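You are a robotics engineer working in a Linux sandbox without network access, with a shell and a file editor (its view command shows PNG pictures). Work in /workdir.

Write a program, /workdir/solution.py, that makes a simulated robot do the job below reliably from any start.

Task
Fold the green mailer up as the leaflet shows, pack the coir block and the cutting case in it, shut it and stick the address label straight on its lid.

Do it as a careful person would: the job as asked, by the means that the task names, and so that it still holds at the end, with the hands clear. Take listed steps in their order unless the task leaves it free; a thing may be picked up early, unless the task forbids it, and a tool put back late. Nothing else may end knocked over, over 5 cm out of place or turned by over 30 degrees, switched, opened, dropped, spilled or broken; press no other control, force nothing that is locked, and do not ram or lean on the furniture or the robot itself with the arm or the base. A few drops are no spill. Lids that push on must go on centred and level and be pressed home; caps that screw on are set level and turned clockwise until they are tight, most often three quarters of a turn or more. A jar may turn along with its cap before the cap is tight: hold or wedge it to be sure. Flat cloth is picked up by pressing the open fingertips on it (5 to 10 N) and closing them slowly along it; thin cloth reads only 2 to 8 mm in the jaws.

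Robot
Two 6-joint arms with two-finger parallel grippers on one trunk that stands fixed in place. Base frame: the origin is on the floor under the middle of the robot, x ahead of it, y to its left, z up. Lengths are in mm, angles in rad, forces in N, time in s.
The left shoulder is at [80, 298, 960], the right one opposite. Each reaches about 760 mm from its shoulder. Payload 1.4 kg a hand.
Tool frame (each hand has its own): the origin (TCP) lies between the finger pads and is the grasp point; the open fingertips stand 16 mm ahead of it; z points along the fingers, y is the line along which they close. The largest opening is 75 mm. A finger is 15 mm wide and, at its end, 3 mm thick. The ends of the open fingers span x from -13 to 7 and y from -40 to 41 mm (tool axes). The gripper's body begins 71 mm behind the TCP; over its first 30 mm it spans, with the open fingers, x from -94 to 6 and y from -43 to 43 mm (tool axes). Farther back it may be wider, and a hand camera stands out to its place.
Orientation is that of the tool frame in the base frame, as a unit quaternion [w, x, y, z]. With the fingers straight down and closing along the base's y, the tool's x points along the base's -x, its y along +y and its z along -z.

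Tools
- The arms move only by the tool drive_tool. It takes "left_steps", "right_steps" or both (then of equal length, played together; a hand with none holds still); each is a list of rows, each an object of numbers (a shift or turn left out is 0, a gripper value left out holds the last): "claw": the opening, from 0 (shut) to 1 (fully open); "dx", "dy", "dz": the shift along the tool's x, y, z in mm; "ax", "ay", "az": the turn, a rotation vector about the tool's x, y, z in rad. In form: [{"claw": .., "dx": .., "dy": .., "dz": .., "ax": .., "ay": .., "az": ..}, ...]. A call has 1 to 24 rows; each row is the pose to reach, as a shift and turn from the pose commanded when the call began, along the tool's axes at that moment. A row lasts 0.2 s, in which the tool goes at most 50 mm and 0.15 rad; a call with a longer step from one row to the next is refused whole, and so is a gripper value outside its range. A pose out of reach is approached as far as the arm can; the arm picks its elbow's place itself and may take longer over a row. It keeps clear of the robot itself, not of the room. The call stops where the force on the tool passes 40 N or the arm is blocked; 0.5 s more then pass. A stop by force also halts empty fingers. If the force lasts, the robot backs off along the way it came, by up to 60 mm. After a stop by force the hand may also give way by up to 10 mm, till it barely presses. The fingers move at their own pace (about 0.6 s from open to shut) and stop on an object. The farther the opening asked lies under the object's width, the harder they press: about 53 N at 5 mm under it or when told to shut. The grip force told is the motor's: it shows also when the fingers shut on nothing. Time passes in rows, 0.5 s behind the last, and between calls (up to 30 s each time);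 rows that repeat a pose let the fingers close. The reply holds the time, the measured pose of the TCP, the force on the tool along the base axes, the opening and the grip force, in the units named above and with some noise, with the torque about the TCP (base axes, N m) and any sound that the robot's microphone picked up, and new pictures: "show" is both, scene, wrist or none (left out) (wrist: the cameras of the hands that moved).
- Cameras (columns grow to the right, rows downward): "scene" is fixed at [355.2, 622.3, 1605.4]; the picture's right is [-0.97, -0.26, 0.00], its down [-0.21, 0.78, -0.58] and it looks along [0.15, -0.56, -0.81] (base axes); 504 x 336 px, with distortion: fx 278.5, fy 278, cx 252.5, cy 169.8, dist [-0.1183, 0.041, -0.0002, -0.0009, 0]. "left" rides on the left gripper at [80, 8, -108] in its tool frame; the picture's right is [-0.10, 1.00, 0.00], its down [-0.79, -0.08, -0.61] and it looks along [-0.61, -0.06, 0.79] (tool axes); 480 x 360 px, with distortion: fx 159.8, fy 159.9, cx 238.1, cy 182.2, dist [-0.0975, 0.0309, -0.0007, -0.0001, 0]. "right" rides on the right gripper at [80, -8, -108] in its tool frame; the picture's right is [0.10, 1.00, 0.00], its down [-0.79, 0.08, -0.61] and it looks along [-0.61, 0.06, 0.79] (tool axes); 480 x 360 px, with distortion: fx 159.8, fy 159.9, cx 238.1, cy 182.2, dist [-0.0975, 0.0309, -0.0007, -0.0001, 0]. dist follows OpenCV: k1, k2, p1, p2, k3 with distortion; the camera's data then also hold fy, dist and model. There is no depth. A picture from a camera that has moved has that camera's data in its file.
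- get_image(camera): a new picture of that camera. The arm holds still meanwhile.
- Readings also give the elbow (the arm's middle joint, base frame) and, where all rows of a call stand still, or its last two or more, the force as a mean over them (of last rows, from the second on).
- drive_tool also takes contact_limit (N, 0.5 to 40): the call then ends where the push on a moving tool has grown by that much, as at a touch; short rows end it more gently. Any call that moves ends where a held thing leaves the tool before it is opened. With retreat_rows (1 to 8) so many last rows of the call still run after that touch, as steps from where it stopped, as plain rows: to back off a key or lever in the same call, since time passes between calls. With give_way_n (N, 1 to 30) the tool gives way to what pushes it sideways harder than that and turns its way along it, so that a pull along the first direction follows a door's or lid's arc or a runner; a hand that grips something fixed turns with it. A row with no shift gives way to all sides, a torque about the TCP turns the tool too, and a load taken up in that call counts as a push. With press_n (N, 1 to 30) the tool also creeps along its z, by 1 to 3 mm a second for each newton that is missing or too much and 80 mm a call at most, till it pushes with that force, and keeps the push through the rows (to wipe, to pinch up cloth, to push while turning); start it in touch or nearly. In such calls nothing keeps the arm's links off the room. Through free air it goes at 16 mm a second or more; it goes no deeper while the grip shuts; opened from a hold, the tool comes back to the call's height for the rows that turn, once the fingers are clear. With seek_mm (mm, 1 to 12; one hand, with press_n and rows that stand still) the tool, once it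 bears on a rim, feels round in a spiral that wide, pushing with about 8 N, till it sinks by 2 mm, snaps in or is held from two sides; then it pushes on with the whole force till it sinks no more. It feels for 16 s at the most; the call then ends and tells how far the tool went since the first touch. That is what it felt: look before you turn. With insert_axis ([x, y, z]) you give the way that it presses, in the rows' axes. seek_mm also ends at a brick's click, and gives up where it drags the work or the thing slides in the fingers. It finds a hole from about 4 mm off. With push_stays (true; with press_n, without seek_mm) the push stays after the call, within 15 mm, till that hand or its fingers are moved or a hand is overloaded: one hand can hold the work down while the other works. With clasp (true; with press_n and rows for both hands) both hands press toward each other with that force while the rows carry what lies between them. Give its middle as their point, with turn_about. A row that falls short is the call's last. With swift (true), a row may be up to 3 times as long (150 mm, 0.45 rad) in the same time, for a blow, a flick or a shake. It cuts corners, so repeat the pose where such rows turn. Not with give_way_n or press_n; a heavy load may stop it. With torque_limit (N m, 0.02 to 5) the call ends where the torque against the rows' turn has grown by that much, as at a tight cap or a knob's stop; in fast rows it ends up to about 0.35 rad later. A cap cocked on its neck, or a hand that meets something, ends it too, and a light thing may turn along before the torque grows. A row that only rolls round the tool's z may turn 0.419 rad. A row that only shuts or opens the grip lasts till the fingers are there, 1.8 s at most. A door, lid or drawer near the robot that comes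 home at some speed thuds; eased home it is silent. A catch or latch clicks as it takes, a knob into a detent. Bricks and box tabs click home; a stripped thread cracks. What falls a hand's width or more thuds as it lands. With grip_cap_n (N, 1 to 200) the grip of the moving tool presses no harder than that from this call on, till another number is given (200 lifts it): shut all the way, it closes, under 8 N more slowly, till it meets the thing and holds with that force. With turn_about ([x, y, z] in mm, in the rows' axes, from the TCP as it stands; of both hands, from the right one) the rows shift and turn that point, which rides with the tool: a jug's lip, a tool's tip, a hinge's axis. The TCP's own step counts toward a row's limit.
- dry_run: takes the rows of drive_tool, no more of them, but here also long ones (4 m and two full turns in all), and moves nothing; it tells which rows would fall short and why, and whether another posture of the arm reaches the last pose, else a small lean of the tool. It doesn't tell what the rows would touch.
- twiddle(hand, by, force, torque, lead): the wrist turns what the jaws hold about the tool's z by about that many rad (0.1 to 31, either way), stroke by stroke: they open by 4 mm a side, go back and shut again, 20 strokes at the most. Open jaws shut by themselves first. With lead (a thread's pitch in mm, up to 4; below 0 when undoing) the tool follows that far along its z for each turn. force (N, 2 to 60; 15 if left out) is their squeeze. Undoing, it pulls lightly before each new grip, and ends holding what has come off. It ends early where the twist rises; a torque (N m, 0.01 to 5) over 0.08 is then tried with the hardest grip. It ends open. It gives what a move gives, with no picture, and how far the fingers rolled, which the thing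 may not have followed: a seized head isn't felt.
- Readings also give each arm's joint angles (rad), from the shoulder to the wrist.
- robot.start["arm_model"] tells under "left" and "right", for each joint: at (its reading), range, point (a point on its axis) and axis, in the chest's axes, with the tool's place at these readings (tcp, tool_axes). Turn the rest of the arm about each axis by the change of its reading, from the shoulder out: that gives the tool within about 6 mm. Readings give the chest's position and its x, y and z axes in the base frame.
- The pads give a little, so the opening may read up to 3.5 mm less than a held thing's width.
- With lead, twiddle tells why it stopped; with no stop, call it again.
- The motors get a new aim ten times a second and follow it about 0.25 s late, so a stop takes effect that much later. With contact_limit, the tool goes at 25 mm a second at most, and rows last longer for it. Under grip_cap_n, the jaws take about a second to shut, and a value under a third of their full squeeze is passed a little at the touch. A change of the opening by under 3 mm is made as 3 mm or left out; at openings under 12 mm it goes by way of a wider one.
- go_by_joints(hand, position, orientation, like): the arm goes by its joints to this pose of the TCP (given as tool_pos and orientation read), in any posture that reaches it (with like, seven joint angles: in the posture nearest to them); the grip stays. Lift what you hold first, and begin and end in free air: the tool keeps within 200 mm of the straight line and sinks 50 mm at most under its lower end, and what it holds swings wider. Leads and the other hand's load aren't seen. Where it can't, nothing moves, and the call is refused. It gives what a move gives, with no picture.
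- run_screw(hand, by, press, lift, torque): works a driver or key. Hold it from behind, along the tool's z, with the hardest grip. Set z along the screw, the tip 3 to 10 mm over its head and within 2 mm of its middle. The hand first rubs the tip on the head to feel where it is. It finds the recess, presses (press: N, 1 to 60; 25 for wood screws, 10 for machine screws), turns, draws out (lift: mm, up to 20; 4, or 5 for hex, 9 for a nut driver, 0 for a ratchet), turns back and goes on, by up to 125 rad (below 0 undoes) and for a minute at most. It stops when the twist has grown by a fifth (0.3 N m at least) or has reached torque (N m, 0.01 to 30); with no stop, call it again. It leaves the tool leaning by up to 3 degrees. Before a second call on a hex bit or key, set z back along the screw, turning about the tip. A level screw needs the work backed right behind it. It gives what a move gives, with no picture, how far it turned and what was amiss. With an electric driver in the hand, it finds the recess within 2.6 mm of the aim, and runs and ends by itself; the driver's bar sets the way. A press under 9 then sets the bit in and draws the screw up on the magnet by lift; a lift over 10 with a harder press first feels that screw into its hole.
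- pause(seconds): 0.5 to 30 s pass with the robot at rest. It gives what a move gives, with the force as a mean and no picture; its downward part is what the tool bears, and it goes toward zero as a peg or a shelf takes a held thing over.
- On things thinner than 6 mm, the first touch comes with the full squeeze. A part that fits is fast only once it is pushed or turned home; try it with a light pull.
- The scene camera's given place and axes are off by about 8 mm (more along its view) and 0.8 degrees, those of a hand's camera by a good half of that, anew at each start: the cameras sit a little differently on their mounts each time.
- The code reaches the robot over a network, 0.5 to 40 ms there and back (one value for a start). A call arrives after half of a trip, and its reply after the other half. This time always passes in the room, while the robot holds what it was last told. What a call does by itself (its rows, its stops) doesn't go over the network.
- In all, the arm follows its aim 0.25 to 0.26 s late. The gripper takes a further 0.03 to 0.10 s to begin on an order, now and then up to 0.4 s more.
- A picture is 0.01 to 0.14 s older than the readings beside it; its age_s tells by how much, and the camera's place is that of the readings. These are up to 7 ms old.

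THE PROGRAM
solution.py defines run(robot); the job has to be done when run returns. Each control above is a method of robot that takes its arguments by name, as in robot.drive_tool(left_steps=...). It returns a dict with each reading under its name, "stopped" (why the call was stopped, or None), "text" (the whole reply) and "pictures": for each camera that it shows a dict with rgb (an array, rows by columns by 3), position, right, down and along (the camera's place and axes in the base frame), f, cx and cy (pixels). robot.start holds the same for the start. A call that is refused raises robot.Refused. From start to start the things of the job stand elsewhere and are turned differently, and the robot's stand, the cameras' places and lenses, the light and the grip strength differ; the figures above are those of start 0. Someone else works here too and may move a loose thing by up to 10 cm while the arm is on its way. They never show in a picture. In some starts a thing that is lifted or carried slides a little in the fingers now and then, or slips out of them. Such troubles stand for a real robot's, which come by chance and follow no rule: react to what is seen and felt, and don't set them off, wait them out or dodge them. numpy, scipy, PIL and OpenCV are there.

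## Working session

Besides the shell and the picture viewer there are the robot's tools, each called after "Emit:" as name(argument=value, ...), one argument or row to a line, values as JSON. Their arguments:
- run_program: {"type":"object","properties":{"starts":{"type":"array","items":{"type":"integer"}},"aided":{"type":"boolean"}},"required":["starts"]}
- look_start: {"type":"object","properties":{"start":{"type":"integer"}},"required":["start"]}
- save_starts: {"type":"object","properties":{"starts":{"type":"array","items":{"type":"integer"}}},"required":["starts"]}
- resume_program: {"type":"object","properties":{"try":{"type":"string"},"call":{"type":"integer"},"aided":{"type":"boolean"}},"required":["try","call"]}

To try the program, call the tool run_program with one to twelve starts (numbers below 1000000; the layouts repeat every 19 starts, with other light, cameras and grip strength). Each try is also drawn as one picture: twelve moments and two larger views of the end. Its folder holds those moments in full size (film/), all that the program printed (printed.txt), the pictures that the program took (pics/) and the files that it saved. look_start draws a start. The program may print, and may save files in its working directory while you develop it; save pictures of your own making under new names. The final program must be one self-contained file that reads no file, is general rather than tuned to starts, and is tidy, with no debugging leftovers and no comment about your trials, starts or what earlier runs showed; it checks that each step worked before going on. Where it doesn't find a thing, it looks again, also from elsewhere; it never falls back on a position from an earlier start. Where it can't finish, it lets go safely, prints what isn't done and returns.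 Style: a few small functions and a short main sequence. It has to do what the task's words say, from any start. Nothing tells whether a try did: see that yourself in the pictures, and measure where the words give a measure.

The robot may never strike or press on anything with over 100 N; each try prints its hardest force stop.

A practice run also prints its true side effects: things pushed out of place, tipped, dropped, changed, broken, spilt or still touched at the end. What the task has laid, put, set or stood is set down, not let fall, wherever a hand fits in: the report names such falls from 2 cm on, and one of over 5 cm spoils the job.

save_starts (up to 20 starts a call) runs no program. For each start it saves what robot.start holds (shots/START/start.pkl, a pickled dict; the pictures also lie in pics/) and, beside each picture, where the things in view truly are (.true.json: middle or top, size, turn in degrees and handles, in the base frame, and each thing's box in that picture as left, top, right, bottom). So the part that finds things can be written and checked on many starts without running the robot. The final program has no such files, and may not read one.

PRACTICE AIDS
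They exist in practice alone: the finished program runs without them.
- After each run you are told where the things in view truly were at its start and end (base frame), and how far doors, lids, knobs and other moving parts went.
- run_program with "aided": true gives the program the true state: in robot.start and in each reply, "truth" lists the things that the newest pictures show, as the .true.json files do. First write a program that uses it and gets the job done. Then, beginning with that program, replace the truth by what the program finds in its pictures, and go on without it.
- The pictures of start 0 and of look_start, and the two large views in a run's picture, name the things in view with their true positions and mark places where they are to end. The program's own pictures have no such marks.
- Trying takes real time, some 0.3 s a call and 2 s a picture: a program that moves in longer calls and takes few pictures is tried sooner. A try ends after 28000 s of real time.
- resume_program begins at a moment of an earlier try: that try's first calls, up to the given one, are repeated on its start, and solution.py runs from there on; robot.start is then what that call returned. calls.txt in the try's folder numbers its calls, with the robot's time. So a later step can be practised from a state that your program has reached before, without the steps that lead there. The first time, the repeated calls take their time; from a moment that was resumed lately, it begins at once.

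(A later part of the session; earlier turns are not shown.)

```bash
cd /workdir && cat src/8p_lid.py devlib.py build b
```

```text
# ---------------------------------------------------------------- packing and shutting

def take_wall(rig, arm):
    if arm.holds != 'wall':
        rig.travel(arm, behind(on_wall(arm), 70, gap=36))
        rig.look(arm)
        rig.go(arm, behind(on_wall(arm), 55), on_wall(arm), step=15)
        pinch(rig, arm, 'wall', 8.6)


def turn_for_packing(rig):
    """Turn the box so that its front faces the things and its lid is out of the wrist's way."""
    left = rig.left
    take_wall(rig, left)
    inside = [Way(vec(u, 0, z), aim(0, 0, 90)) for u, z in ((0, 7), (0, 80), (-110, 20))]
    rig.carry(left, best_spot(rig, flat(440, 170, -105), {left: inside + [on_wall(left), behind(on_wall(left), 70)]}))
    let_go(rig, left, 36, 60)


def pack(rig, name, height):
    """Lay a thing into the middle of the box."""
    left, upright = rig.left, GRIPS[:2]
    rig.travel(left, Way((-60, 0, 130), aim(0, 0, 90), gap=72))
    rig.look(left)
    box = levelled(left.frame)
    before = box @ Pose(-110 * X, turn(Z, 90))
    if plan_grip(rig, rig.things.get(name) or find_thing(rig, name), before, upright)[0] < 3:
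        others = [rig.things[other].p for other in CONTENTS if other != name and other in rig.things]
        park(rig, name, max(parking_spots(rig), key=lambda spot: min([norm(spot.p - p) for p in others] + [99])))
    pose, grip, before = hover(rig, name, before, upright)
    pick(rig, name, pose, grip)
    bring(rig, grip, pose, before)
    inside = Pose(left.frame((-2, -8, height)), before.R)
    rig.go(left, Way((-105, 0, 76)), Way((-2, -8, 76)))
    rig.settle(left)
    set_down(rig, name, grip, inside)


def pack_block(rig):
    pack(rig, 'coir block', 3)


def pack_case(rig):
    pack(rig, 'cutting case', 20)


def wing_tool(arm):
    lean = 70 if arm.side > 0 else 52
    return tool(vec(0, -arm.side * sin(lean), -cos(lean)), -Z)


def on_wing(arm, angle, force=0, behind_lid=7, r=33):
    """One finger leads a wing round to an angle, while the other keeps behind the upright lid."""
    along, inward = arm.side * Y * cos(angle) - X * sin(angle), -X * cos(angle) - arm.side * Y * sin(angle)
    finger = vec(51.5, 85 * arm.side, 108) + r * along - np.interp(angle, (0, 90), (4, 2)) * inward
    gap = max(53 + behind_lid - finger[0], 14)
    return Way(finger + X * gap / 2, wing_tool(arm), gap, force * inward)


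def lid_frame(rig, arm):
    """The mailer's frame, shifted by as much as the lid leans where it is gripped."""
    seen = card_points(arm.frame, rig.angles, vec(158, 0, 1.5)[None])[0]
    return Pose(seen - arm.frame.R @ vec(51.5, 0, 108), arm.frame.R)


def beside_lid(arm, **more):
    """The jaws round the lid's side, where its wing comes to lie."""
    return Way(vec(51.5, 60 * arm.side, 108), wing_tool(arm), **more)


def take_lid(rig, arm):
    way = beside_lid(arm, gap=40)
    rig.travel(arm, behind(way, 88), lid_frame(rig, arm))
    rig.look(arm)
    rig.go(arm, behind(way, 80), way, frame=lid_frame(rig, arm))
    pinch(rig, arm, 'lid')
    rig.go(arm, Way(way.p))
    rig.bend({'lid': 0})


def fold_wing(rig, arm, gap):
    """Fold a wing against the lid, which the other hand holds, and squeeze both together to a gap."""
    way, holder = partial(on_wing, arm), rig.other(arm)
    rig.go(holder, Way(push=-6 * Z))
    rig.travel(arm, behind(way(-18), 55), lid_frame(rig, arm))
    rig.look(arm)
    lid = lid_frame(rig, arm)
    rig.go(arm, behind(way(-18), 45), way(-18), frame=lid)
    rig.go(arm, way(0, 6), way(20, 6, r=36), way(40, 5, r=38), frame=lid, step=8)
    rig.go(arm, *[way(angle, 4.5) for angle in (70, 90, 110)], way(130), frame=lid, step=8)
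    rig.go(arm, way(145, 0, 5), way(158, 0, 3), Way((52 - max(gap, 5) / 2, 52 * arm.side, 108), gap=gap), Way(),
           frame=lid, step=8, grip_cap_n=25)
    rig.pause(6)


def fold_wings(rig):
    left, right = rig.arms
    take_wall(rig, left)
    work = {arm: [behind(on_wing(arm, -18), 55), on_wing(arm, 90), on_wing(arm, 172)] for arm in rig.arms}
    work[left].append(on_wall(left))
    rig.carry(left, best_spot(rig, flat(455, 10, 2), work))
    take_lid(rig, right)
    let_go(rig, left, 36, 80)
    fold_wing(rig, left, 0)
    pinch(rig, left, 'lid', 7)
    rig.bend({'left wing': 172}, 1)
    let_go(rig, right, 30, 85)
    fold_wing(rig, right, 18)
    let_go(rig, right, 20)
    rig.bend({'right wing': 94})


def holding_lid(arm, angle, **more):
    hinge, R = vec(51.5, 0, 60.8), turn(Y, -angle)
    return Way(hinge + R @ vec(-2, 52 * arm.side, 47.2), R @ wing_tool(arm), **more)


def on_lid(lid, flap, r, lean, off=4, force=0):
    """The right fingertips on the flap (r > 0 from its hinge) or on the lid (r < 0)."""
    along, inward = swing(X, 90 + lid + flap * (r > 0))
    p = vec(51.5, 0, 60.8) + 99.4 * swing(X, 90 + lid)[0] + r * along - off * inward
    return Way(p, aim(-lean, -20, 75), 0, force * inward)


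def bend_flap(rig, *stages):
    """The right hand presses the flap round, while the left holds the lid against that."""
    pushing = [on_lid(*stage, force=6 if stage[1] < 70 else 7.5 + rig.tries) for stage in stages]
    holding = [holding_lid(rig.left, stage[0]) for stage in stages]
    for push, hold in zip(pushing, holding):
        against = -push.push * vec(1, 1, 0)
        hold.push, hold.twist = against - 4 * Z, np.cross(push.p - hold.p, against) * Z * 1.5
    rig.move({rig.left: holding, rig.right: pushing}, step=8)


def tuck_flap(rig):
    """Bend the flap and lead it in behind the front wall."""
    left, right = rig.arms
    work = {left: [holding_lid(left, 0), holding_lid(left, 67), behind(holding_lid(left, 60), 100)],
            right: [on_lid(45, 0, 44, 10, 50), on_lid(40, 116, 34, 36), on_lid(67, 116, 28, 40), on_lid(90, 0, -30, 10)]}
    rig.go(left, holding_lid(left, 0))
    rig.carry(left, best_spot(rig, flat(485, 5, 2), work))
    rig.go(left, *[holding_lid(left, angle, push=-5 * Z) for angle in (0, 15, 30, 45)], step=10)
    rig.bend({'lid': 45}, 8)
    rig.travel(right, on_lid(45, 0, 44, 10, 50))
    rig.look(right)
    rig.go(right, on_lid(45, 0, 44, 10, 6), step=12)
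    bend_flap(rig, (45, 10, 44, 10), (45, 30, 44, 12), (45, 55, 43, 15))
    bend_flap(rig, (42, 80, 42, 25), (40, 102, 41, 32), (40, 122, 40, 36))
    bend_flap(rig, (50, 122, 39, 38), (57, 122, 37, 40))
    bend_flap(rig, (62, 120, 33, 40), (67, 116, 29, 40))
    rig.move({left: [holding_lid(left, 67, push=-4 * Z)], right: [on_lid(67, 100, 25, 40, 14)]})
    rig.go(right, Way((-65, 0, 125), aim(-25, -20, 75)), Way((-20, 0, 125)), on_lid(64, 0, -30, 10, 18), step=12)
    rig.bend({'lid': 66, 'flap': 103})
    rig.look(right, {'lid': 62, 'flap': 55})
    if rig.angles['flap'] < 85:
        raise Trouble('the flap did not go in')


def shut_lid(rig):
    """Let the left wing spring out over the contents, then press the lid home."""
    left, right = rig.arms
    angle = 64 + np.clip(67 - rig.angles['lid'], -2, 3)
    rig.go(right, on_lid(64, 0, -30, 10, force=1.5), step=6)
    rig.go(left, holding_lid(left, angle), step=4)
    left.holds = None
    out = holding_lid(left, angle, gap=14)
    rig.go(left, out, behind(out, 45, gap=24), behind(holding_lid(left, 60), 100), step=10)
    rig.go(right, *[on_lid(angle, 0, -30, 10, force=4) for angle in (75, 83, 90)], on_lid(90, 0, -30, 10, force=8), step=8)
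    rig.pause(5)
    lift_off(rig, right, 80)
    rest(rig, left)
    rig.bend({'left wing': 100}, 1)
    rig.bend({'lid': 88, 'flap': 90})
    rig.look(right, {'lid': 75, 'flap': 100}, {'lid': 52, 'flap': 50})
    if rig.angles['lid'] < 84:
        raise Trouble('the lid did not stay shut')




# ======== development harness (not part of the final program)
import pickle, sys, time, traceback
np.set_printoptions(precision=1, suppress=True, linewidth=220)
PEND = ['']; LOG = None; NCALL = [0]; TRUTH = {}; DATA = dict(moves=[], shots=[]); T0 = time.time()
def say(*a): print(*a, file=LOG, flush=True)
def where():
    f = sys._getframe(2); names = []
    while f:
        if f.f_code.co_name not in ('play', 'move', 'go', 'travel_to_joints', '<listcomp>', '_play', 'call', '_call', 'view', 'attempt', '<lambda>'): names.append(f'{f.f_code.co_name}')
        if len(names) == 2: break
        f = f.f_back
    return '<'.join(names)
SHORT = lambda k: k.replace('green mailer ', '').replace('right ', 'R').replace('left ', 'L').replace(' wall', '').replace('wall ', '').replace('front ear', 'fear').replace('back ear', 'bear').replace('tuck ', '').replace('lid wing', 'wing')
def truth_pose(T):
    loc = {'Louter': (0, 95.7, 1, 0), 'Router': (0, -95.7, -1, 0), 'front': (-51.5, 0, 1, -90), 'back': (51.5, 0, -1, -90)}
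    ks = [k for k in loc if k in T]
    if not ks: return None
    yaw = np.degrees(np.angle(sum(np.exp(1j * np.radians(bearing(np.array(T[k]['axis']) * loc[k][2]) + loc[k][3])) for k in ks)))
    c = [np.array(T[k]['pivot']) - turn(Z, yaw) @ vec(*loc[k][:2], 0) for k in ks] + ([np.array(T['green mailer']['centre'])] if 'green mailer' in T else [])
    return flat(*np.mean(c, 0)[:2], yaw)
def truth_text():
    p = truth_pose(TRUTH)
    return ' '.join(f'{k}:{t["now"]:.0f}' for k, t in TRUTH.items() if abs(t.get('now', 0)) > 2.5 and not (abs(t['now'] - 89) < 4 and k[1:] in ('outer', 'inner', 'top', 'fear', 'bear'))) + (f' @{p.p[:2].round().astype(int)} {p.yaw:.1f}' if p else '') + (f' tilt {TRUTH["green mailer"]["tilt"]}' if TRUTH.get('green mailer', {}).get('tilt') else '')
_call0, _play0 = Rig.call, Rig.play
def _call(rig, control, **kw):
    if control == 'drive_tool' and any(k in where() for k in CFG.get('show', ())) and not where().startswith('travel'): kw['show'] = 'wrist'
    NCALL[0] += 1; r = _call0(rig, control, **kw)
    if r.get('pictures'): TRUTH.clear(); TRUTH.update({SHORT(t['name']): t for t in r.get('truth', [])})
    extra = [l[:170] for l in r['text'].split('\n') if not l.startswith(('left_', 'right_', 'chest', 'time_s', 'pictures', 'truth')) and 'joints allow' not in l and l.strip() not in ('', 'taken')]
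    if extra: say(NCALL[0], '!!', *extra, *([f"{k} {r[k]}" for k in ('left_tool_pos', 'left_contact_force', 'left_joint angles', 'right_tool_pos', 'right_contact_force', 'right_joint angles')] if r.get('stopped') else []))
    PEND[0] = ('| ' + truth_text()) if 'show' in kw and TRUTH else ''
    for cam, pic in (r.get('pictures') or {}).items(): cv2.imwrite(f'c{NCALL[0]:03d}_{cam}.jpg', pic['rgb'][..., ::-1], [1, 97])
    if control == 'get_image' and kw['camera'] != 'scene':
        a = rig.left if kw['camera'] == 'left' else rig.right; DATA['shots'].append((NCALL[0], a.name, a.q, a.drift, truth_pose(TRUTH), dict(TRUTH), a.pose(a.at) @ a.mount, a.frame, dict(rig.angles), where(), {k: v for k, v in r['pictures'][a.name].items() if k in ('f', 'fy', 'cx', 'cy', 'dist')}))
    return r
def _play(rig, plans, **kw):
    _play0(rig, plans, **kw)
    for a in plans:
        DATA['moves'].append((NCALL[0], a.name, a.wanted, a.sent, a.q, a.drift, norm(a.push), where()))
        g, m = a.frame.inverse @ a.pose(a.wanted), a.frame.inverse @ a.pose(a.q)
        if not CFG.get('quiet') or not any(k in where() for k in CFG['quiet']):
            say(NCALL[0], where().split('<')[0], a.name[0], g.p.round().astype(int), 'd', (m.p - g.p).round().astype(int), *(['w', a.width] if abs(a.width - a.gap) > 1.2 else []), PEND[0] if a is list(plans)[-1] else '')
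Rig.call, Rig.play = _call, _play
def run(robot):
    global LOG
    if CFG.get('resume'): robot.start['pictures'] = {k: dict(position=NIL, right=X, down=Y, along=Z) for k in ('left', 'right')}
    LOG = open('log.txt', 'w'); rig = Rig(robot); names = [s.__name__ for s in STEPS]; first = 0
    if CFG.get('resume'):
        f = CFG['resume']; state, NCALL[0] = pickle.load(open(f'/workdir/runs/{f}.pkl', 'rb')); first = names.index(CFG.get('first') or f.split('/')[1].split('-')[0])
        for a, d in zip(rig.arms, state.pop('arms')): a.__dict__.update(unpack(d))
        rig.__dict__.update(unpack(state))
    try:
        for step in STEPS[first:]:
            state = pack_({k: v for k, v in rig.__dict__.items() if k not in ('robot', 'arms', 'left', 'right', 'heard')}); state['arms'] = [pack_(a.__dict__) for a in rig.arms]
            pickle.dump((state, NCALL[0]), open(step.__name__ + '.pkl', 'wb')); say('=====', step.__name__, 'call', NCALL[0], f'{time.time() - T0:.0f}s')
            if step.__name__ == CFG.get('stop'): break
            globals().get('attempt', lambda rig, step: step(rig))(rig, step)
    except Exception as e:
        say('FAILED', repr(e)[:300], *[f'{f.name}:{f.lineno}' for f in traceback.extract_tb(e.__traceback__)[1:]]); print('FAILED', step.__name__, repr(e)[:200])
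    say('end', NCALL[0], f'{time.time() - T0:.0f}s')
    pickle.dump(pack_(DATA), open('data.pkl', 'wb'))
def pack_(x):
    if isinstance(x, LabelHold): return ('Hold', x.__dict__)
    if isinstance(x, Pose): return ('Pose', x.p, x.R)
    if isinstance(x, dict): return {k: pack_(v) for k, v in x.items()}
    if type(x) in (list, tuple): return type(x)(pack_(v) for v in x)
    return x
def unpack(x):
    if type(x) is tuple and len(x) == 2 and isinstance(x[0], str) and x[0] == 'Hold': return LabelHold(**x[1])
    if type(x) is tuple and len(x) == 3 and isinstance(x[0], str) and x[0] == 'Pose': return Pose(x[1], x[2])
    if isinstance(x, dict): return {k: unpack(v) for k, v in x.items()}
    if type(x) in (list, tuple): return type(x)(unpack(v) for v in x)
    return x
_solve0 = solve_calibration
def solve_calibration(rig, shots):
    DATA['cal'] = ([[(q, v.pose) for q, v in t] for t in shots], [a.mount for a in rig.arms]); r = _solve0(rig, shots)
    say('cal', [len(s) for s in shots], round(r, 2), rig.left.frame.p, round(rig.left.frame.yaw, 1), truth_text(), *[(a.offset * 1000).round().astype(int) for a in rig.arms], *[a.shift for a in rig.arms]); return r

_look0 = Rig.look
def _look(rig, arm, *a, **k):
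    FITS.clear(); view = _look0(rig, arm, *a, **k); SEEN[0] = max(FITS, key=Sighting.worth); len(a) and say('   options', *[f'{x.match:.2f}/{x.count}' for x in FITS[:len(a) + 1]]); f = arm.frame; t = truth_pose(TRUTH)
    say(NCALL[0], 'LOOK', where().split('<')[0], arm.name[0], f'{SEEN[0].match:.2f}/{SEEN[0].count}', (f.p - vec(0, 0, TABLE)).round().astype(int), f'{f.yaw:.1f}', 'tilt', turn_of(levelled(f).R.T @ f.R)[:2], *([] if t is None else ['err', (f.p - t.p)[:2], round(wrap(f.yaw - t.yaw), 1)]),
        *[f'{SHORT(k)}:{v:.0f}/{TRUTH.get(SHORT(k), {}).get("now", np.nan):.0f}'.replace('nan', '?') for k, v in rig.angles.items() if abs(v) > 3 or abs(TRUTH.get(SHORT(k), {}).get('now', 0)) > 3])
    return view
Rig.look = _look
_offset0 = label_offset
def label_offset(view, expected):
    r = _offset0(view, expected); t = TRUTH.get('address label'); seen = expected @ r
    if t: say('   label seen', seen.p.round(), round(seen.yaw, 1), 'true', t['centre'], t['yaw'], t.get('tilt'), 'box', truth_text())
    return r
SEEN = [None]; FITS = []; _fit0, _search0, _thing0, _spot0 = fit_mailer, search_mailer, search_thing, best_spot
def fit_mailer(*a, **k): SEEN[0] = _fit0(*a, **k); FITS.append(SEEN[0]); return SEEN[0]
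def search_mailer(*a, **k):
    old = SEEN[0]; r = _search0(*a, **k); SEEN[0] = r
    if 'look' in where(): say('   searched', round(old.match, 2), old.count, '->', round(r.match, 2), r.count)
    return r
def search_thing(view, name, *a, **k):
    p, s = _thing0(view, name, *a, **k); t = TRUTH.get(name.replace('label', 'address label'))
    say(NCALL[0], 'THING', name, p.p[:2].round(), round(p.yaw), round(s, 2), *(['err', p.p[:2] - t['centre'][:2], round(wrap(p.yaw - t['yaw'], 90), 1)] if t else [])); return p, s
def best_spot(rig, near, *a, **k):
    r = _spot0(rig, near, *a, **k); say('   spot', where(), r.p[:2].round(), round(r.yaw), 'edge', round(rig.edge)); return r
_plan0 = plan_label
def plan_label(*a): r = _plan0(*a); say('  ', r); return r
#!/bin/bash
# ./build 'dict(...)' -> dev solution.py ; ./build final
cd /workdir; cat $(LC_ALL=C ls src/[0-9]*.py) > fold.py; python3 -m py_compile fold.py || exit 1
if [ "$1" = final ]; then cp fold.py solution.py; else (cat fold.py; echo; echo "CFG = ${1:-dict()}"; cat devlib.py) > solution.py; fi
#!/bin/bash
# ./b [extra cfg] : dev build with the usual quiet list
/workdir/build "dict(quiet=('travel','survey','rest','stroke','park','settle','pick','bring','set_down'), $1)"
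```

```bash
cd /workdir && cat src/3_vision.py
```

```text
# ---------------------------------------------------------------- the mailer's shape

def mirrored(half):
    return half + [(u, -v) for u, v in half[::-1]]


def blank_panels():
    """name: (parent, a point on the hinge, the hinge's axis, outline), all as the blank lies flat."""
    panels = {
        'floor': (None, (51.5, 0), (0, 1), mirrored([(-51.5, 95.7), (51.5, 95.7)])),
        'front': ('floor', (-51.5, 0), (0, 1),
                  mirrored([(-98.6, .1), (-103.4, 8.5), (-110, 10.5), (-110, 92.4), (-51.5, 92.4)])),
        'back': ('floor', (51.5, 0), (0, -1), mirrored([(51.5, 92.4), (110.8, 92.4)])),
        'lid': ('back', (110.8, 0), (0, -1), mirrored([(110.8, 85), (210.2, 85)])),
        'flap': ('lid', (210.2, 0), (0, -1), mirrored([(210.2, 80), (241.7, 80), (250.7, 77.6), (258.6, 71), (262.8, 60)]))}
    ear = [(54.5, 92.4), (108, 92.4), (106.3, 116), (92.3, 140), (58, 140), (55, 136)]
    for name, s in (('left ', 1), ('right ', -1)):
        for part, parent, outline in (
                ('front ear', 'front', [(-u, v) for u, v in ear]),
                ('back ear', 'back', ear),
                ('outer', 'floor', [(53, 95.7), (53, 154.8), (-53, 154.8), (-53, 95.7)]),
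                ('top', name + 'outer', [(49.5, 154.8), (49.2, 161.7), (-49.2, 161.7), (-49.5, 154.8)]),
                ('inner', name + 'top', [(49.2, 161.7), (46, 219), (9, 219), (9, 222), (-9, 222), (-9, 219),
                                         (-46, 219), (-49.2, 161.7)]),
                ('wing', 'lid', [(112, 85), (118.6, 103.4), (131.7, 118.3), (154.3, 134.3), (186, 134.3), (203, 85)])):
            panels[name + part] = (parent, (0, s * outline[0][1]), (s, 0), [(u, s * v) for u, v in outline])
    return panels


def panel_map():
    """The number of the panel (from 1) at each millimetre of the flat blank."""
    grid = np.zeros((600, 600), np.uint8)
    for k, panel in enumerate(PANELS.values()):
        cv2.fillPoly(grid, [np.int32((np.array(panel[3])[:, ::-1] + 300) * 16)], k + 1, shift=4)
    return grid


def panel_at(points):
    cells = np.clip(np.rint(points[..., :2]) + 300, 0, 599).astype(int)
    return PANEL_MAP[cells[..., 0], cells[..., 1]].astype(int) - 1


def panel_rims():
    """Points round each panel, their outward normals and their panel's number."""
    rims = []
    for k, panel in enumerate(PANELS.values()):
        corners = np.array(panel[3], np.float32)
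        hand = np.sign(cv2.contourArea(corners, True))
        for a, b in zip(corners, np.roll(corners, -1, 0)):
            count = int(norm(b - a) / 5)
            rims += [(*(a + (b - a) * (i + .5) / count), 0, *np.cross(unit(vec(*(b - a), 0)), Z * hand), k)
                     for i in range(count)]
    rims = np.array(rims)
    return rims[:, :3], rims[:, 3:6], rims[:, 6].astype(int)


def lineage(name):
    return [name] + lineage(PANELS[name][0]) if name else []


PANELS = blank_panels()
PANEL_MAP = panel_map()
RIM, RIM_OUT, RIM_PANEL = panel_rims()
HINGES = np.array([[(*panel[1], 1.5), (*panel[2], 0)] for panel in PANELS.values()])
CARRIES = np.array([[hinge in lineage(name) for hinge in PANELS] for name in PANELS])
FACES = np.mgrid[-108:263:12, -216:217:12, 1.5:2].reshape(3, -1).T
FACES = FACES[panel_at(FACES) >= 0]


def folded(pose, angles):
    """Shift and turn that take each panel from the flat blank to where it is.

    The floor's angle is that by which it stands off the table, about the back wall's hinge."""
    poses = {None: pose}
    for (name, panel), (point, axis) in zip(PANELS.items(), HINGES):
        R = turn(axis, angles.get(name, 0))
        poses[name] = poses[panel[0]] @ Pose(point - R @ point, R)
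    return np.array([poses[name].p for name in PANELS]), np.array([poses[name].R for name in PANELS])


def each(matrices, vectors):
    return np.einsum('...ij,...j->...i', matrices, vectors)


def card_points(pose, angles, points=FACES):
    shifts, turns = folded(pose, angles)
    panels = panel_at(points)
    return shifts[panels] + each(turns[panels], points)


# ---------------------------------------------------------------- seeing

def camera_pose(picture):
    axes = np.array([picture['right'], picture['down'], picture['along']]).T
    return Pose(np.array(picture['position']), Rotation.from_matrix(axes).as_matrix())


class View:
    """A picture together with the pose of its camera."""

    def __init__(self, picture, pose):
        self.rgb = cv2.GaussianBlur(picture['rgb'].astype(np.float32), (0, 0), 0.7)
        self.pose, self.dist = pose, picture['dist']
        self.focal, self.centre = vec(picture['f'], picture['fy']), vec(picture['cx'], picture['cy'])

    def project(self, points):
        local = self.pose.inverse(points)
        xy = (local[..., :2] / np.maximum(local[..., 2:], 1)).clip(-3, 3)
        k1, k2, p1, p2, _ = self.dist
        r2 = (xy ** 2).sum(-1, keepdims=True)
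        xy = xy * (1 + k1 * r2 + k2 * r2 ** 2 + 2 * (xy @ vec(p2, p1))[..., None]) + r2 * vec(p2, p1)
        return xy * self.focal + self.centre

    def shows(self, pixels):
        return ((pixels > 4) & (pixels < vec(*self.rgb.shape[1::-1]) - 5)).all(-1)


def sample(image, pixels):
    return cv2.remap(image, pixels.astype(np.float32), None, cv2.INTER_LINEAR)


def greenness(rgb):
    return (rgb[..., 1] - np.maximum(rgb[..., 0], rgb[..., 2])) / (rgb[..., 1] + 10)


def first_panel(eye, points, shifts, turns):
    """The panel that the sight line through each point meets first, or -1."""
    origins = np.einsum('kij,ki->kj', turns, eye - shifts)[:, None]
    rays = (points - eye) @ turns
    depth = (1.5 - origins[..., 2]) / (rays[..., 2] + 1e-9)
    hit = (depth > 0) & (panel_at(origins + depth[..., None] * rays) == np.arange(len(turns))[:, None])
    return np.where(hit.any(0), np.where(hit, depth, np.inf).argmin(0), -1)


def silhouette(view, shifts, turns):
    """Points on the mailer's outline as the camera sees it, their panels, pixels and outward directions."""
    eye, turned = view.pose.p, turns[RIM_PANEL]
    middle = shifts[RIM_PANEL] + each(turned, RIM + 1.5 * Z)
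    sight, face, out = middle - eye, turned[..., 2], each(turned, RIM_OUT)
    points = middle - 1.5 * face * np.sign((face * sight).sum(1))[:, None]
    across = unit(np.cross(np.cross(face, out), sight))
    across *= np.sign((across * out).sum(1))[:, None]
    pixels, tangent = view.project(points), view.project(points + np.cross(face, out))
    normal = unit((tangent - pixels)[:, ::-1] * vec(1, -1) + 1e-9)
    normal *= np.sign(((view.project(points + across) - pixels) * normal).sum(1))[:, None]
    keep = view.shows(pixels) & (first_panel(eye, middle - 3 * across, shifts, turns) == RIM_PANEL)
    keep &= first_panel(eye, middle + 4 * across, shifts, turns) < 0
    return points[keep], RIM_PANEL[keep], pixels[keep], normal[keep]


def edge_offsets(view, pixels, normal, reach):
    """Pixels along each normal to the nearest step from green to something paler (nan if there is none)."""
    along = np.arange(-reach - 3, reach + 3.1, 0.5)
    profile = sample(view.rgb, pixels[:, None] + normal[:, None] * along[:, None])
    green, red = greenness(profile), profile[..., 0]
    step = (green[:, :-12] > 0.12) & (green[:, 12:] < 0.08) & (red[:, 12:] > 1.3 * red[:, :-12])
    rise = np.gradient(red, axis=1)
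    score = np.where(step, rise[:, 6:-6] / (red[:, 12:] + 1), 0) * np.exp(-(along[6:-6] / (reach + 1)) ** 2)
    best = score.argmax(1) + 6
    before, peak, after = (rise[np.arange(len(best)), best + k] for k in (-1, 0, 1))
    fine = np.clip(0.5 * (before - after) / np.minimum(before - 2 * peak + after, -1e-3), -1, 1)
    return np.where(score.max(1) > 0.02, along[best] + fine / 2, np.nan)


@dataclass
class Sighting:
    pose: Pose
    angles: dict
    match: float                                             # share of the outline that was seen where expected
    count: int

    def worth(self):
        return self.match ** 2 * self.count


def fit_mailer(view, pose, angles, loose, spread=(12, 12, 4, 1, 1, 4), reach=20):
    """Fit the mailer's pose and its hinges' angles to a picture; loose holds the doubt of each hinge."""
    doubt = np.r_[spread, [loose.get(name, 0.01) for name in PANELS]]
    change, now, bent = np.zeros(len(doubt)), pose, angles
    for reach in np.geomspace(reach, 2, 12):
        shifts, turns = folded(now, bent)
        points, panels, pixels, normal = silhouette(view, shifts, turns)
        if len(points) < 20:
            return Sighting(pose, angles, 0, 0)
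        offsets = edge_offsets(view, pixels, normal, round(reach))
        pull = np.stack([((view.project(points + d) - pixels) * normal).sum(1) for d in np.eye(3)], 1)
        swings = np.cross(each(turns, HINGES[:, 1]), points[:, None] - shifts - each(turns, HINGES[:, 0]))
        slopes = np.c_[pull, np.radians(np.cross(points - now.p, pull)),
                       np.radians(each(swings, pull)) * CARRIES[panels]]
        seen = np.isfinite(offsets)
        slopes, offsets, move = slopes[seen], offsets[seen], np.zeros(len(doubt))
        for _ in range(4):
            weight = 0.3 / ((reach / 3) ** 2 + (offsets - slopes @ move) ** 2)
            move = np.linalg.solve(slopes.T * weight @ slopes + np.diag(doubt ** -2.0),
                                   slopes.T * weight @ offsets - change / doubt ** 2)
        change += move
        now = Pose(pose.p + change[:3], turn(change[3:6]) @ pose.R)
        bent = {name: angles.get(name, 0) + extra for name, extra in zip(PANELS, change[6:])}
    count = int((abs(offsets - slopes @ move) < 1.3).sum())
    hidden = sample(view.rgb, (pixels + 3 * normal)[None])[0].max(1) < 70
    return Sighting(now, bent, count / max((seen | ~hidden).sum(), 1), count)


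def best_places(maps, points, guess, span, yaw_span, step, count=1):
    """Level poses about a guess at which the points best cover their score maps: (view, image, weights)."""
    grid = np.mgrid[-span:span + .1:step, -span:span + .1:step, 0:1].reshape(3, -1).T + guess.p
    pitch = np.degrees(step / norm(points[:, :2], axis=1).max()) * 1.5
    yaws = guess.yaw + np.linspace(-yaw_span, yaw_span, 2 * int(np.ceil(yaw_span / pitch)) + 1)
    scores = np.zeros((len(yaws), len(grid)))
    for row, yaw in zip(scores, yaws):
        placed = grid[:, None] + points @ turn(Z, yaw).T
        for view, image, weights in maps:
            row += (sample(image, view.project(placed)).reshape(len(grid), len(points), -1) * weights).sum((1, 2))
    places = []
    for _ in range(count):
        i, j = np.unravel_index(scores.argmax(), scores.shape)
        places.append((Pose(grid[j], turn(Z, yaws[i])), scores[i, j] / len(points) / len(maps)))
        scores[abs(wrap(yaws - yaws[i])) < 2.5 * pitch] -= 1e6 * (norm(grid - grid[j], axis=1) < 2.5 * step)
    return places


def search_mailer(view, guess, angles, loose, span, yaw_span):
    """Look for the mailer far and wide, then fit it."""
    green = greenness(view.rgb) > 0.12
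    image = np.float32(np.where(green, 1, np.where(view.rgb.max(2) < 70, 0, -1)))
    points = card_points(Pose(NIL, np.eye(3)), angles, FACES[::4])
    places = best_places([(view, image, 1)], points, levelled(guess), span, yaw_span, 16, 5)
    fits = [fit_mailer(view, place, angles, loose, (25, 25, 12, 4, 4, 8)) for place, _ in places]
    return max(fits, key=Sighting.worth)


# ---------------------------------------------------------------- the loose things

def pattern(half_size, height, patches):
    """Points over and round a thing, with weights for green, brown and dark; patches say where each colour is."""
    u, v = half_size
    points = np.mgrid[-u - 10:u + 11:4, -v - 10:v + 11:4, height:height + 1].reshape(3, -1).T.astype(float)
    points[:, :2] -= points[:, :2].mean(0)
    weights = np.zeros_like(points)
    for colour, where in patches.items():
        inside = where(*points[:, :2].T)
        weights[:, colour] = np.where(inside, 1 / inside.mean(), -2 / (1 - inside.mean())) / len(patches)
    return points, weights


GREEN, BROWN, DARK = range(3)
CONTENTS = ('coir block', 'cutting case')
SIZES = {'coir block': (45, 25), 'cutting case': (60, 24), 'label': (35, 50)}
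PATTERNS = {
    'coir block': pattern(SIZES['coir block'], 13, {BROWN: lambda u, v: (abs(abs(u) - 35) < 10) & (abs(v) < 25)}),
    'cutting case': pattern(SIZES['cutting case'], 13, {
        GREEN: lambda u, v: (abs(u + 23) < 13) & (abs(v) < 25) | (abs(u - 22) < 28) & (abs(v) < 9)}),
    'label': pattern(SIZES['label'], 0, {
        GREEN: lambda u, v: (abs(u - 24) < 11) & (abs(v) < 50),
        DARK: lambda u, v: (u > 35) | (u > 0) & (abs(v) > 50)}),
    'label on green': pattern(SIZES['label'], 0, {GREEN: lambda u, v: (abs(u + 11) > 24) | (abs(v) > 50)})}


def colours(view):
    """How green, how brown and how dark each pixel is, from 0 to 1."""
    red, green, _ = np.moveaxis(view.rgb, -1, 0)
    bright = view.rgb.max(2)
    return np.stack([(greenness(view.rgb) - 0.02) / 0.14, ((red - green) / (red + 10) - 0.1) / 0.16,
                     (0.85 - bright / np.percentile(bright, 85)) / 0.3], -1).clip(0, 1).astype(np.float32)


def search_thing(view, name, guess, span, yaw_span=180):
    """The pose of a thing near a guess, and how well it matches its pattern (up to 1)."""
    points, weights = PATTERNS[name]
    image = colours(view)
    rough = [(view, cv2.GaussianBlur(image, (0, 0), 1.5), weights[::5])]
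    fits = []
    for pose, _ in best_places(rough, points[::5], guess, span, yaw_span, 8, 3):
        for step in (3, 1, 0.4):
            (pose, score), = best_places([(view, image, weights)], points, pose, 3 * step, 4 * step, step)
        fits.append((pose, score))
    return max(fits, key=lambda fit: fit[1])


def top_points(name, pose):
    u, v = SIZES[name]
    return pose(np.mgrid[-u:u:9j, -v:v:5j, 17:18].reshape(3, -1).T)


def feeder_points(label):
    points = np.mgrid[-35:107:10j, -60:60:9j, -72:0:5j].reshape(3, -1).T
    return label(points[(points[:, 0] > -12) | (points[:, 2] == 0)])


def table_edge(views, y):
    """The x at which the pale table ends and the brown floor shows, near a given y."""
    points = np.mgrid[150:460:1.0, y - 250:y + 251:10, TABLE:TABLE + 1].transpose(1, 2, 3, 0)[:, :, 0]
    votes = np.zeros(len(points))
    for view in views:
        pixels = view.project(points)
        green, brown, dark = np.moveaxis(sample(colours(view), pixels), -1, 0)
        pale = 1 - np.maximum.reduce([green, brown, dark])
        usable = view.shows(pixels) & (points[..., 0] < view.pose.p[0] + 30)
        votes += (np.roll(brown * usable, 3, 0) * np.roll(pale * usable, -3, 0)).sum(1)
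    best = slice(votes.argmax() - 6, votes.argmax() + 7)
    if votes.max() < 10:
        raise Trouble("the table's edge was not seen")
    return np.average(points[best, 0, 0], weights=votes[best])
```

```bash
cd /workdir && cat ll; ls runs | tail -5; sed -n '/===== take_label/,$p' runs/088_start2/log.txt | cut -c1-220
```

```text
#!/bin/bash
d=$(ls -d /workdir/runs/* | sort -V | tail -1); [ -n "$1" ] && d=$(ls -d /workdir/runs/$1* | tail -1); cat $d/log.txt | sed -E 's/  */ /g; s/\[ /[/g' | grep -v '^ *[~^]*$\|^ File' | sed -E "s/ [LR](fear|bear):(88|89|90)\/(88|89|90|91|\?)//g; s/ [LR](outer|top|inner):90\/(8[6-9]|9[0-4]|\?)//g; s/ (front|back):(89|90|91)( |$)/ /g; s/ (front|back):(89|90|91)( |$)/ /g" | cut -c1-230
085_start1
086_start1
087_start1
088_start2
088_start3
===== take_label call 315 872s
317 THING label [ 281. -287.] -8 0.75 err [-1.6 -6. ] 1.6
319 THING label [ 282. -280.] -9 0.72 err [-1.  1.] 1.0
   LabelHold(corner=-1, heading=90, roll=-90, pitch=45, flip=0)
322 peel r [-258 -291   76] d [ 1 -1 -1] 
323 peel r [-258 -291   76] d [ 1  1 11] 
324 peel r [-247 -288  119] d [4 0 1] 
325 peel r [-246 -278  153] d [ 3 -1  1] 
===== stick_label call 325 898s
329 lay_label r [-25 -42 110] d [-3  2  0] 
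   searched 0.56 51 -> 0.55 52
330 LOOK lay_label l 0.56/51 [475   1   3] 6.5 tilt [-0.1 -0. ] err [1.1 1.4] 0.2 back:89/91 front:89/89 Lfear:89/? Rfear:89/89 lid:80/91 flap:94/88 Rbear:89/90 Router:90/90 Rtop:90/87 Rinner:90/93 Lbear:89/? Louter:90/?
330 THING label on green [ -4. -23.] 0 0.51
   label seen [473. -22. 834.] 7.1 true [467.0, -5.0, 824.0] -83.0 35 box lid:91 Rwing:92 front:89 flap:88 back:91 @[474   0] 6.3
331 lay_label r [-19 -19  68] d [-3  1  0] 
332 LOOK lay_label l 0.77/68 [478   3   1] 6.9 tilt [-0.2 -0.1] err [3.3 2.8] -0.1 back:89/91 front:89/89 Lfear:89/? Rfear:89/89 lid:78/91 flap:94/89 Rbear:89/90 Router:90/90 Rtop:90/87 Rinner:90/93 Lbear:89/? Louter:90/
332 THING label on green [-3.  0.] 1 0.91
   label seen [474.  25. 798.] 7.5 true [470.0, 23.0, 802.0] -83.0 2 box lid:91 flap:89 front:89 Rwing:92 back:91 Lwing:103 @[474   0] 6.9
333 lay_label r [-19 -41  68] d [4 1 2] 
334 LOOK lay_label l 0.87/73 [486 -14  -1] 4.7 tilt [-0.3  0.1] err [2.9 4.6] 0.2 back:89/91 front:89/89 Lfear:89/? Rfear:89/89 lid:78/88 flap:95/91 Rbear:89/90 Router:90/90 Rtop:90/87 Rinner:90/93 Lbear:89/? Louter:90/?
334 THING label on green [3. 3.] 0 0.94
   label seen [483.   6. 798.] 5.5 true [480.0, 4.0, 805.0] -85.0 1 box lid:88 flap:91 Rwing:92 front:89 back:91 Lwing:103 @[483 -19] 4.6
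335 lay_label r [-19 -61  68] d [3 0 3] 
336 LOOK lay_label l 0.84/71 [488 -34  -1] 4.2 tilt [-0.3  0. ] err [3.4 5. ] 0.2 back:89/91 front:89/89 Lfear:89/? Rfear:89/89 lid:75/88 flap:97/91 Rbear:89/90 Router:90/90 Rtop:90/87 Rinner:90/93 Lbear:89/? Louter:90/?
336 THING label on green [2. 2.] 0 0.94
   label seen [485. -15. 798.] 5.1 true [482.0, -16.0, 805.0] -86.0 3 box lid:88 flap:91 Rwing:92 front:89 back:91 @[484 -39] 4.0
337 lay_label r [-20 -80  68] d [3 0 4] 
338 LOOK lay_label l 0.88/67 [489 -53  -2] 3.1 tilt [-0.3  0.1] err [3.4 5.3] 0.3 back:89/91 front:89/89 Lfear:89/? Rfear:89/89 lid:72/88 flap:99/91 Rbear:89/90 Router:90/90 Rtop:90/87 Rinner:90/93 Lbear:89/? Louter:90/?
338 THING label on green [2. 3.] 0 0.91
   label seen [488. -34. 798.] 3.4 true [484.0, -35.0, 805.0] -87.0 3 box lid:88 flap:91 Rwing:92 front:89 back:91 @[486 -59] 2.9
339 stick_label r [-21 -99  65] d [0 1 4] 
340 stick_label l [ 22  10 106] d [-3  1 -1] 
341 stick_label l [22 10 64] d [-3 -1  4] 
342 stick_label r [-21 -99  67] d [ 2 -1  3] 
343 stick_label r [ -23 -140  109] d [ 1 -1 -2] 
344 lift_off l [22 10 94] d [-6 -1 -6] 
347 stick_label l [ 0  0 83] d [-5  1 -5] 
348 stick_label l [ 25 -38  83] d [-5  1 -4] 
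349 stick_label l [25 38 83] d [ -5   6 -10] 
350 stick_label l [ 0 38 83] d [ -8   2 -10] 
351 stick_label l [  0 -38  83] d [-5  1 -7] 
352 stick_label l [-25   0  83] d [ -6   5 -11] 
353 stick_label l [-25 -38  82] d [ -7   4 -11] 
354 stick_label l [-25  38  83] d [-5  5 -7] 
   searched 0.69 75 -> 0.7 77
356 LOOK stick_label l 0.70/77 [489 -75   4] 3.5 tilt [-0.5 -0.1] err [3.3 1.3] 0.0 back:89/91 front:89/? Lfear:89/? Rfear:89/? lid:75/92 flap:99/88 Rbear:89/90 Router:90/? Rtop:90/87 Rinner:90/? Lbear:89/90 Louter:90/90
356 THING label on green [-1. 22.] 1 0.99
   label seen [487. -53. 796.] 4.1 true [483.0, -54.0, 795.0] -87.0 3 box lid:92 back:91 Lwing:103 Rwing:92 flap:88 @[486 -76] 3.4
end 358 1010s
```

```bash
cd /workdir && tail -25 runs/088_start3/log.txt | cut -c1-400
```

```text
189 fold_ear r [ -21 -138   86] d [ 0 -1 -3] 
192 seat_front r [-56 -55  42] d [ 3 -1  0] 
193 seat_front r [-76 -55 104] d [1 0 0] 
194 set_back l [ 48  50 181] d [ 1 -2  2] w 1.9 
196 LOOK roll_side r 0.96/234 [419 136  -2] 23.3 tilt [-0.2 -0.2] err [ 1.8 -3.4] -0.2 back:89/88 front:89/? Lfear:-11/? Rfear:88/88 lid:4/4 Rbear:89/92
197 roll_side l [ 48  76 213] d [ 0  2 -2] w 1.9 
198 roll_side r [  -5 -200   10] d [-1  2 -4] 
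199 roll_side l [ 48  50 181] d [6 4 3] w 1.9 
200 LOOK roll_side r 0.94/192 [409 139   1] 24.9 tilt [0.5 0.2] err [-0.6 -3.7] 0.1 back:84/84 front:89/? Lfear:-11/? Rfear:88/88 lid:5/4 flap:2/4 Rbear:89/92 Router:7/7 Rtop:3/4 Rinner:2/3
201 set_back l [ 48  50 181] d [4 4 3] w 1.9 
202 roll_side r [  -5 -109  107] d [0 7 0] 
203 roll_side r [  5 -93  83] d [-10   6  -9] 
204 roll_side r [ 26 -88  55] d [ -9   5 -10] 
205 LOOK roll_side r 0.95/135 [415 137   1] 24.7 tilt [ 0.4 -0.3] err [ 4.8 -5.4] -0.0 back:88/87 front:89/87 Lfear:-11/? Rfear:88/90 lid:4/4 Rbear:89/91 Router:92/90 Rtop:76/99 Rinner:35/19
206 roll_side r [ 26 -88  31] d [-7  6 -5] 
207 lock_side r [ 26 -90  22] d [-3  7  1] 
208 lock_side r [ 26 -92  30] d [-1  0 -3] w 8.5 
209 lock_side r [ 26 -92  30] d [-1 -1 -4] w 9.1 
210 lock_side r [ 26 -92  11] d [ 2  0 12] w 9.4 
211 !! heard: click
211 lock_side r [ 26 -92  11] d [3 0 7] w 9.4 
212 lock_side r [ 26 -92  11] d [ 2  0 -1] w 9.4 
213 !! stops so far: 1 stopped in row 2 (right hand): the arm was blocked; the commanded pose is now the measured one left_tool_pos [430.1, 216.5, 939.8] left_contact_force [0.0, 0.3, 0.6] left_joint angles [-0.072, 0.084, 0.0, 2.128, 0.37, 0.649, -0.997] right_tool_pos [471.9, 62.2, 756.5] right_contact_force [0.7, -0.1, 1.5] right_joint angles [0.756, 0.888, 0.0, 1.648, -0.157, 1.761, 0.286]
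FAILED Trouble('stopped in row 2 (right hand): the arm was blocked; the commanded pose is now the measured one') attempt:1741 fold_right:1376 lock_side:1344 go:665 move:662 _play:1794 play:644
end 213 498s
```

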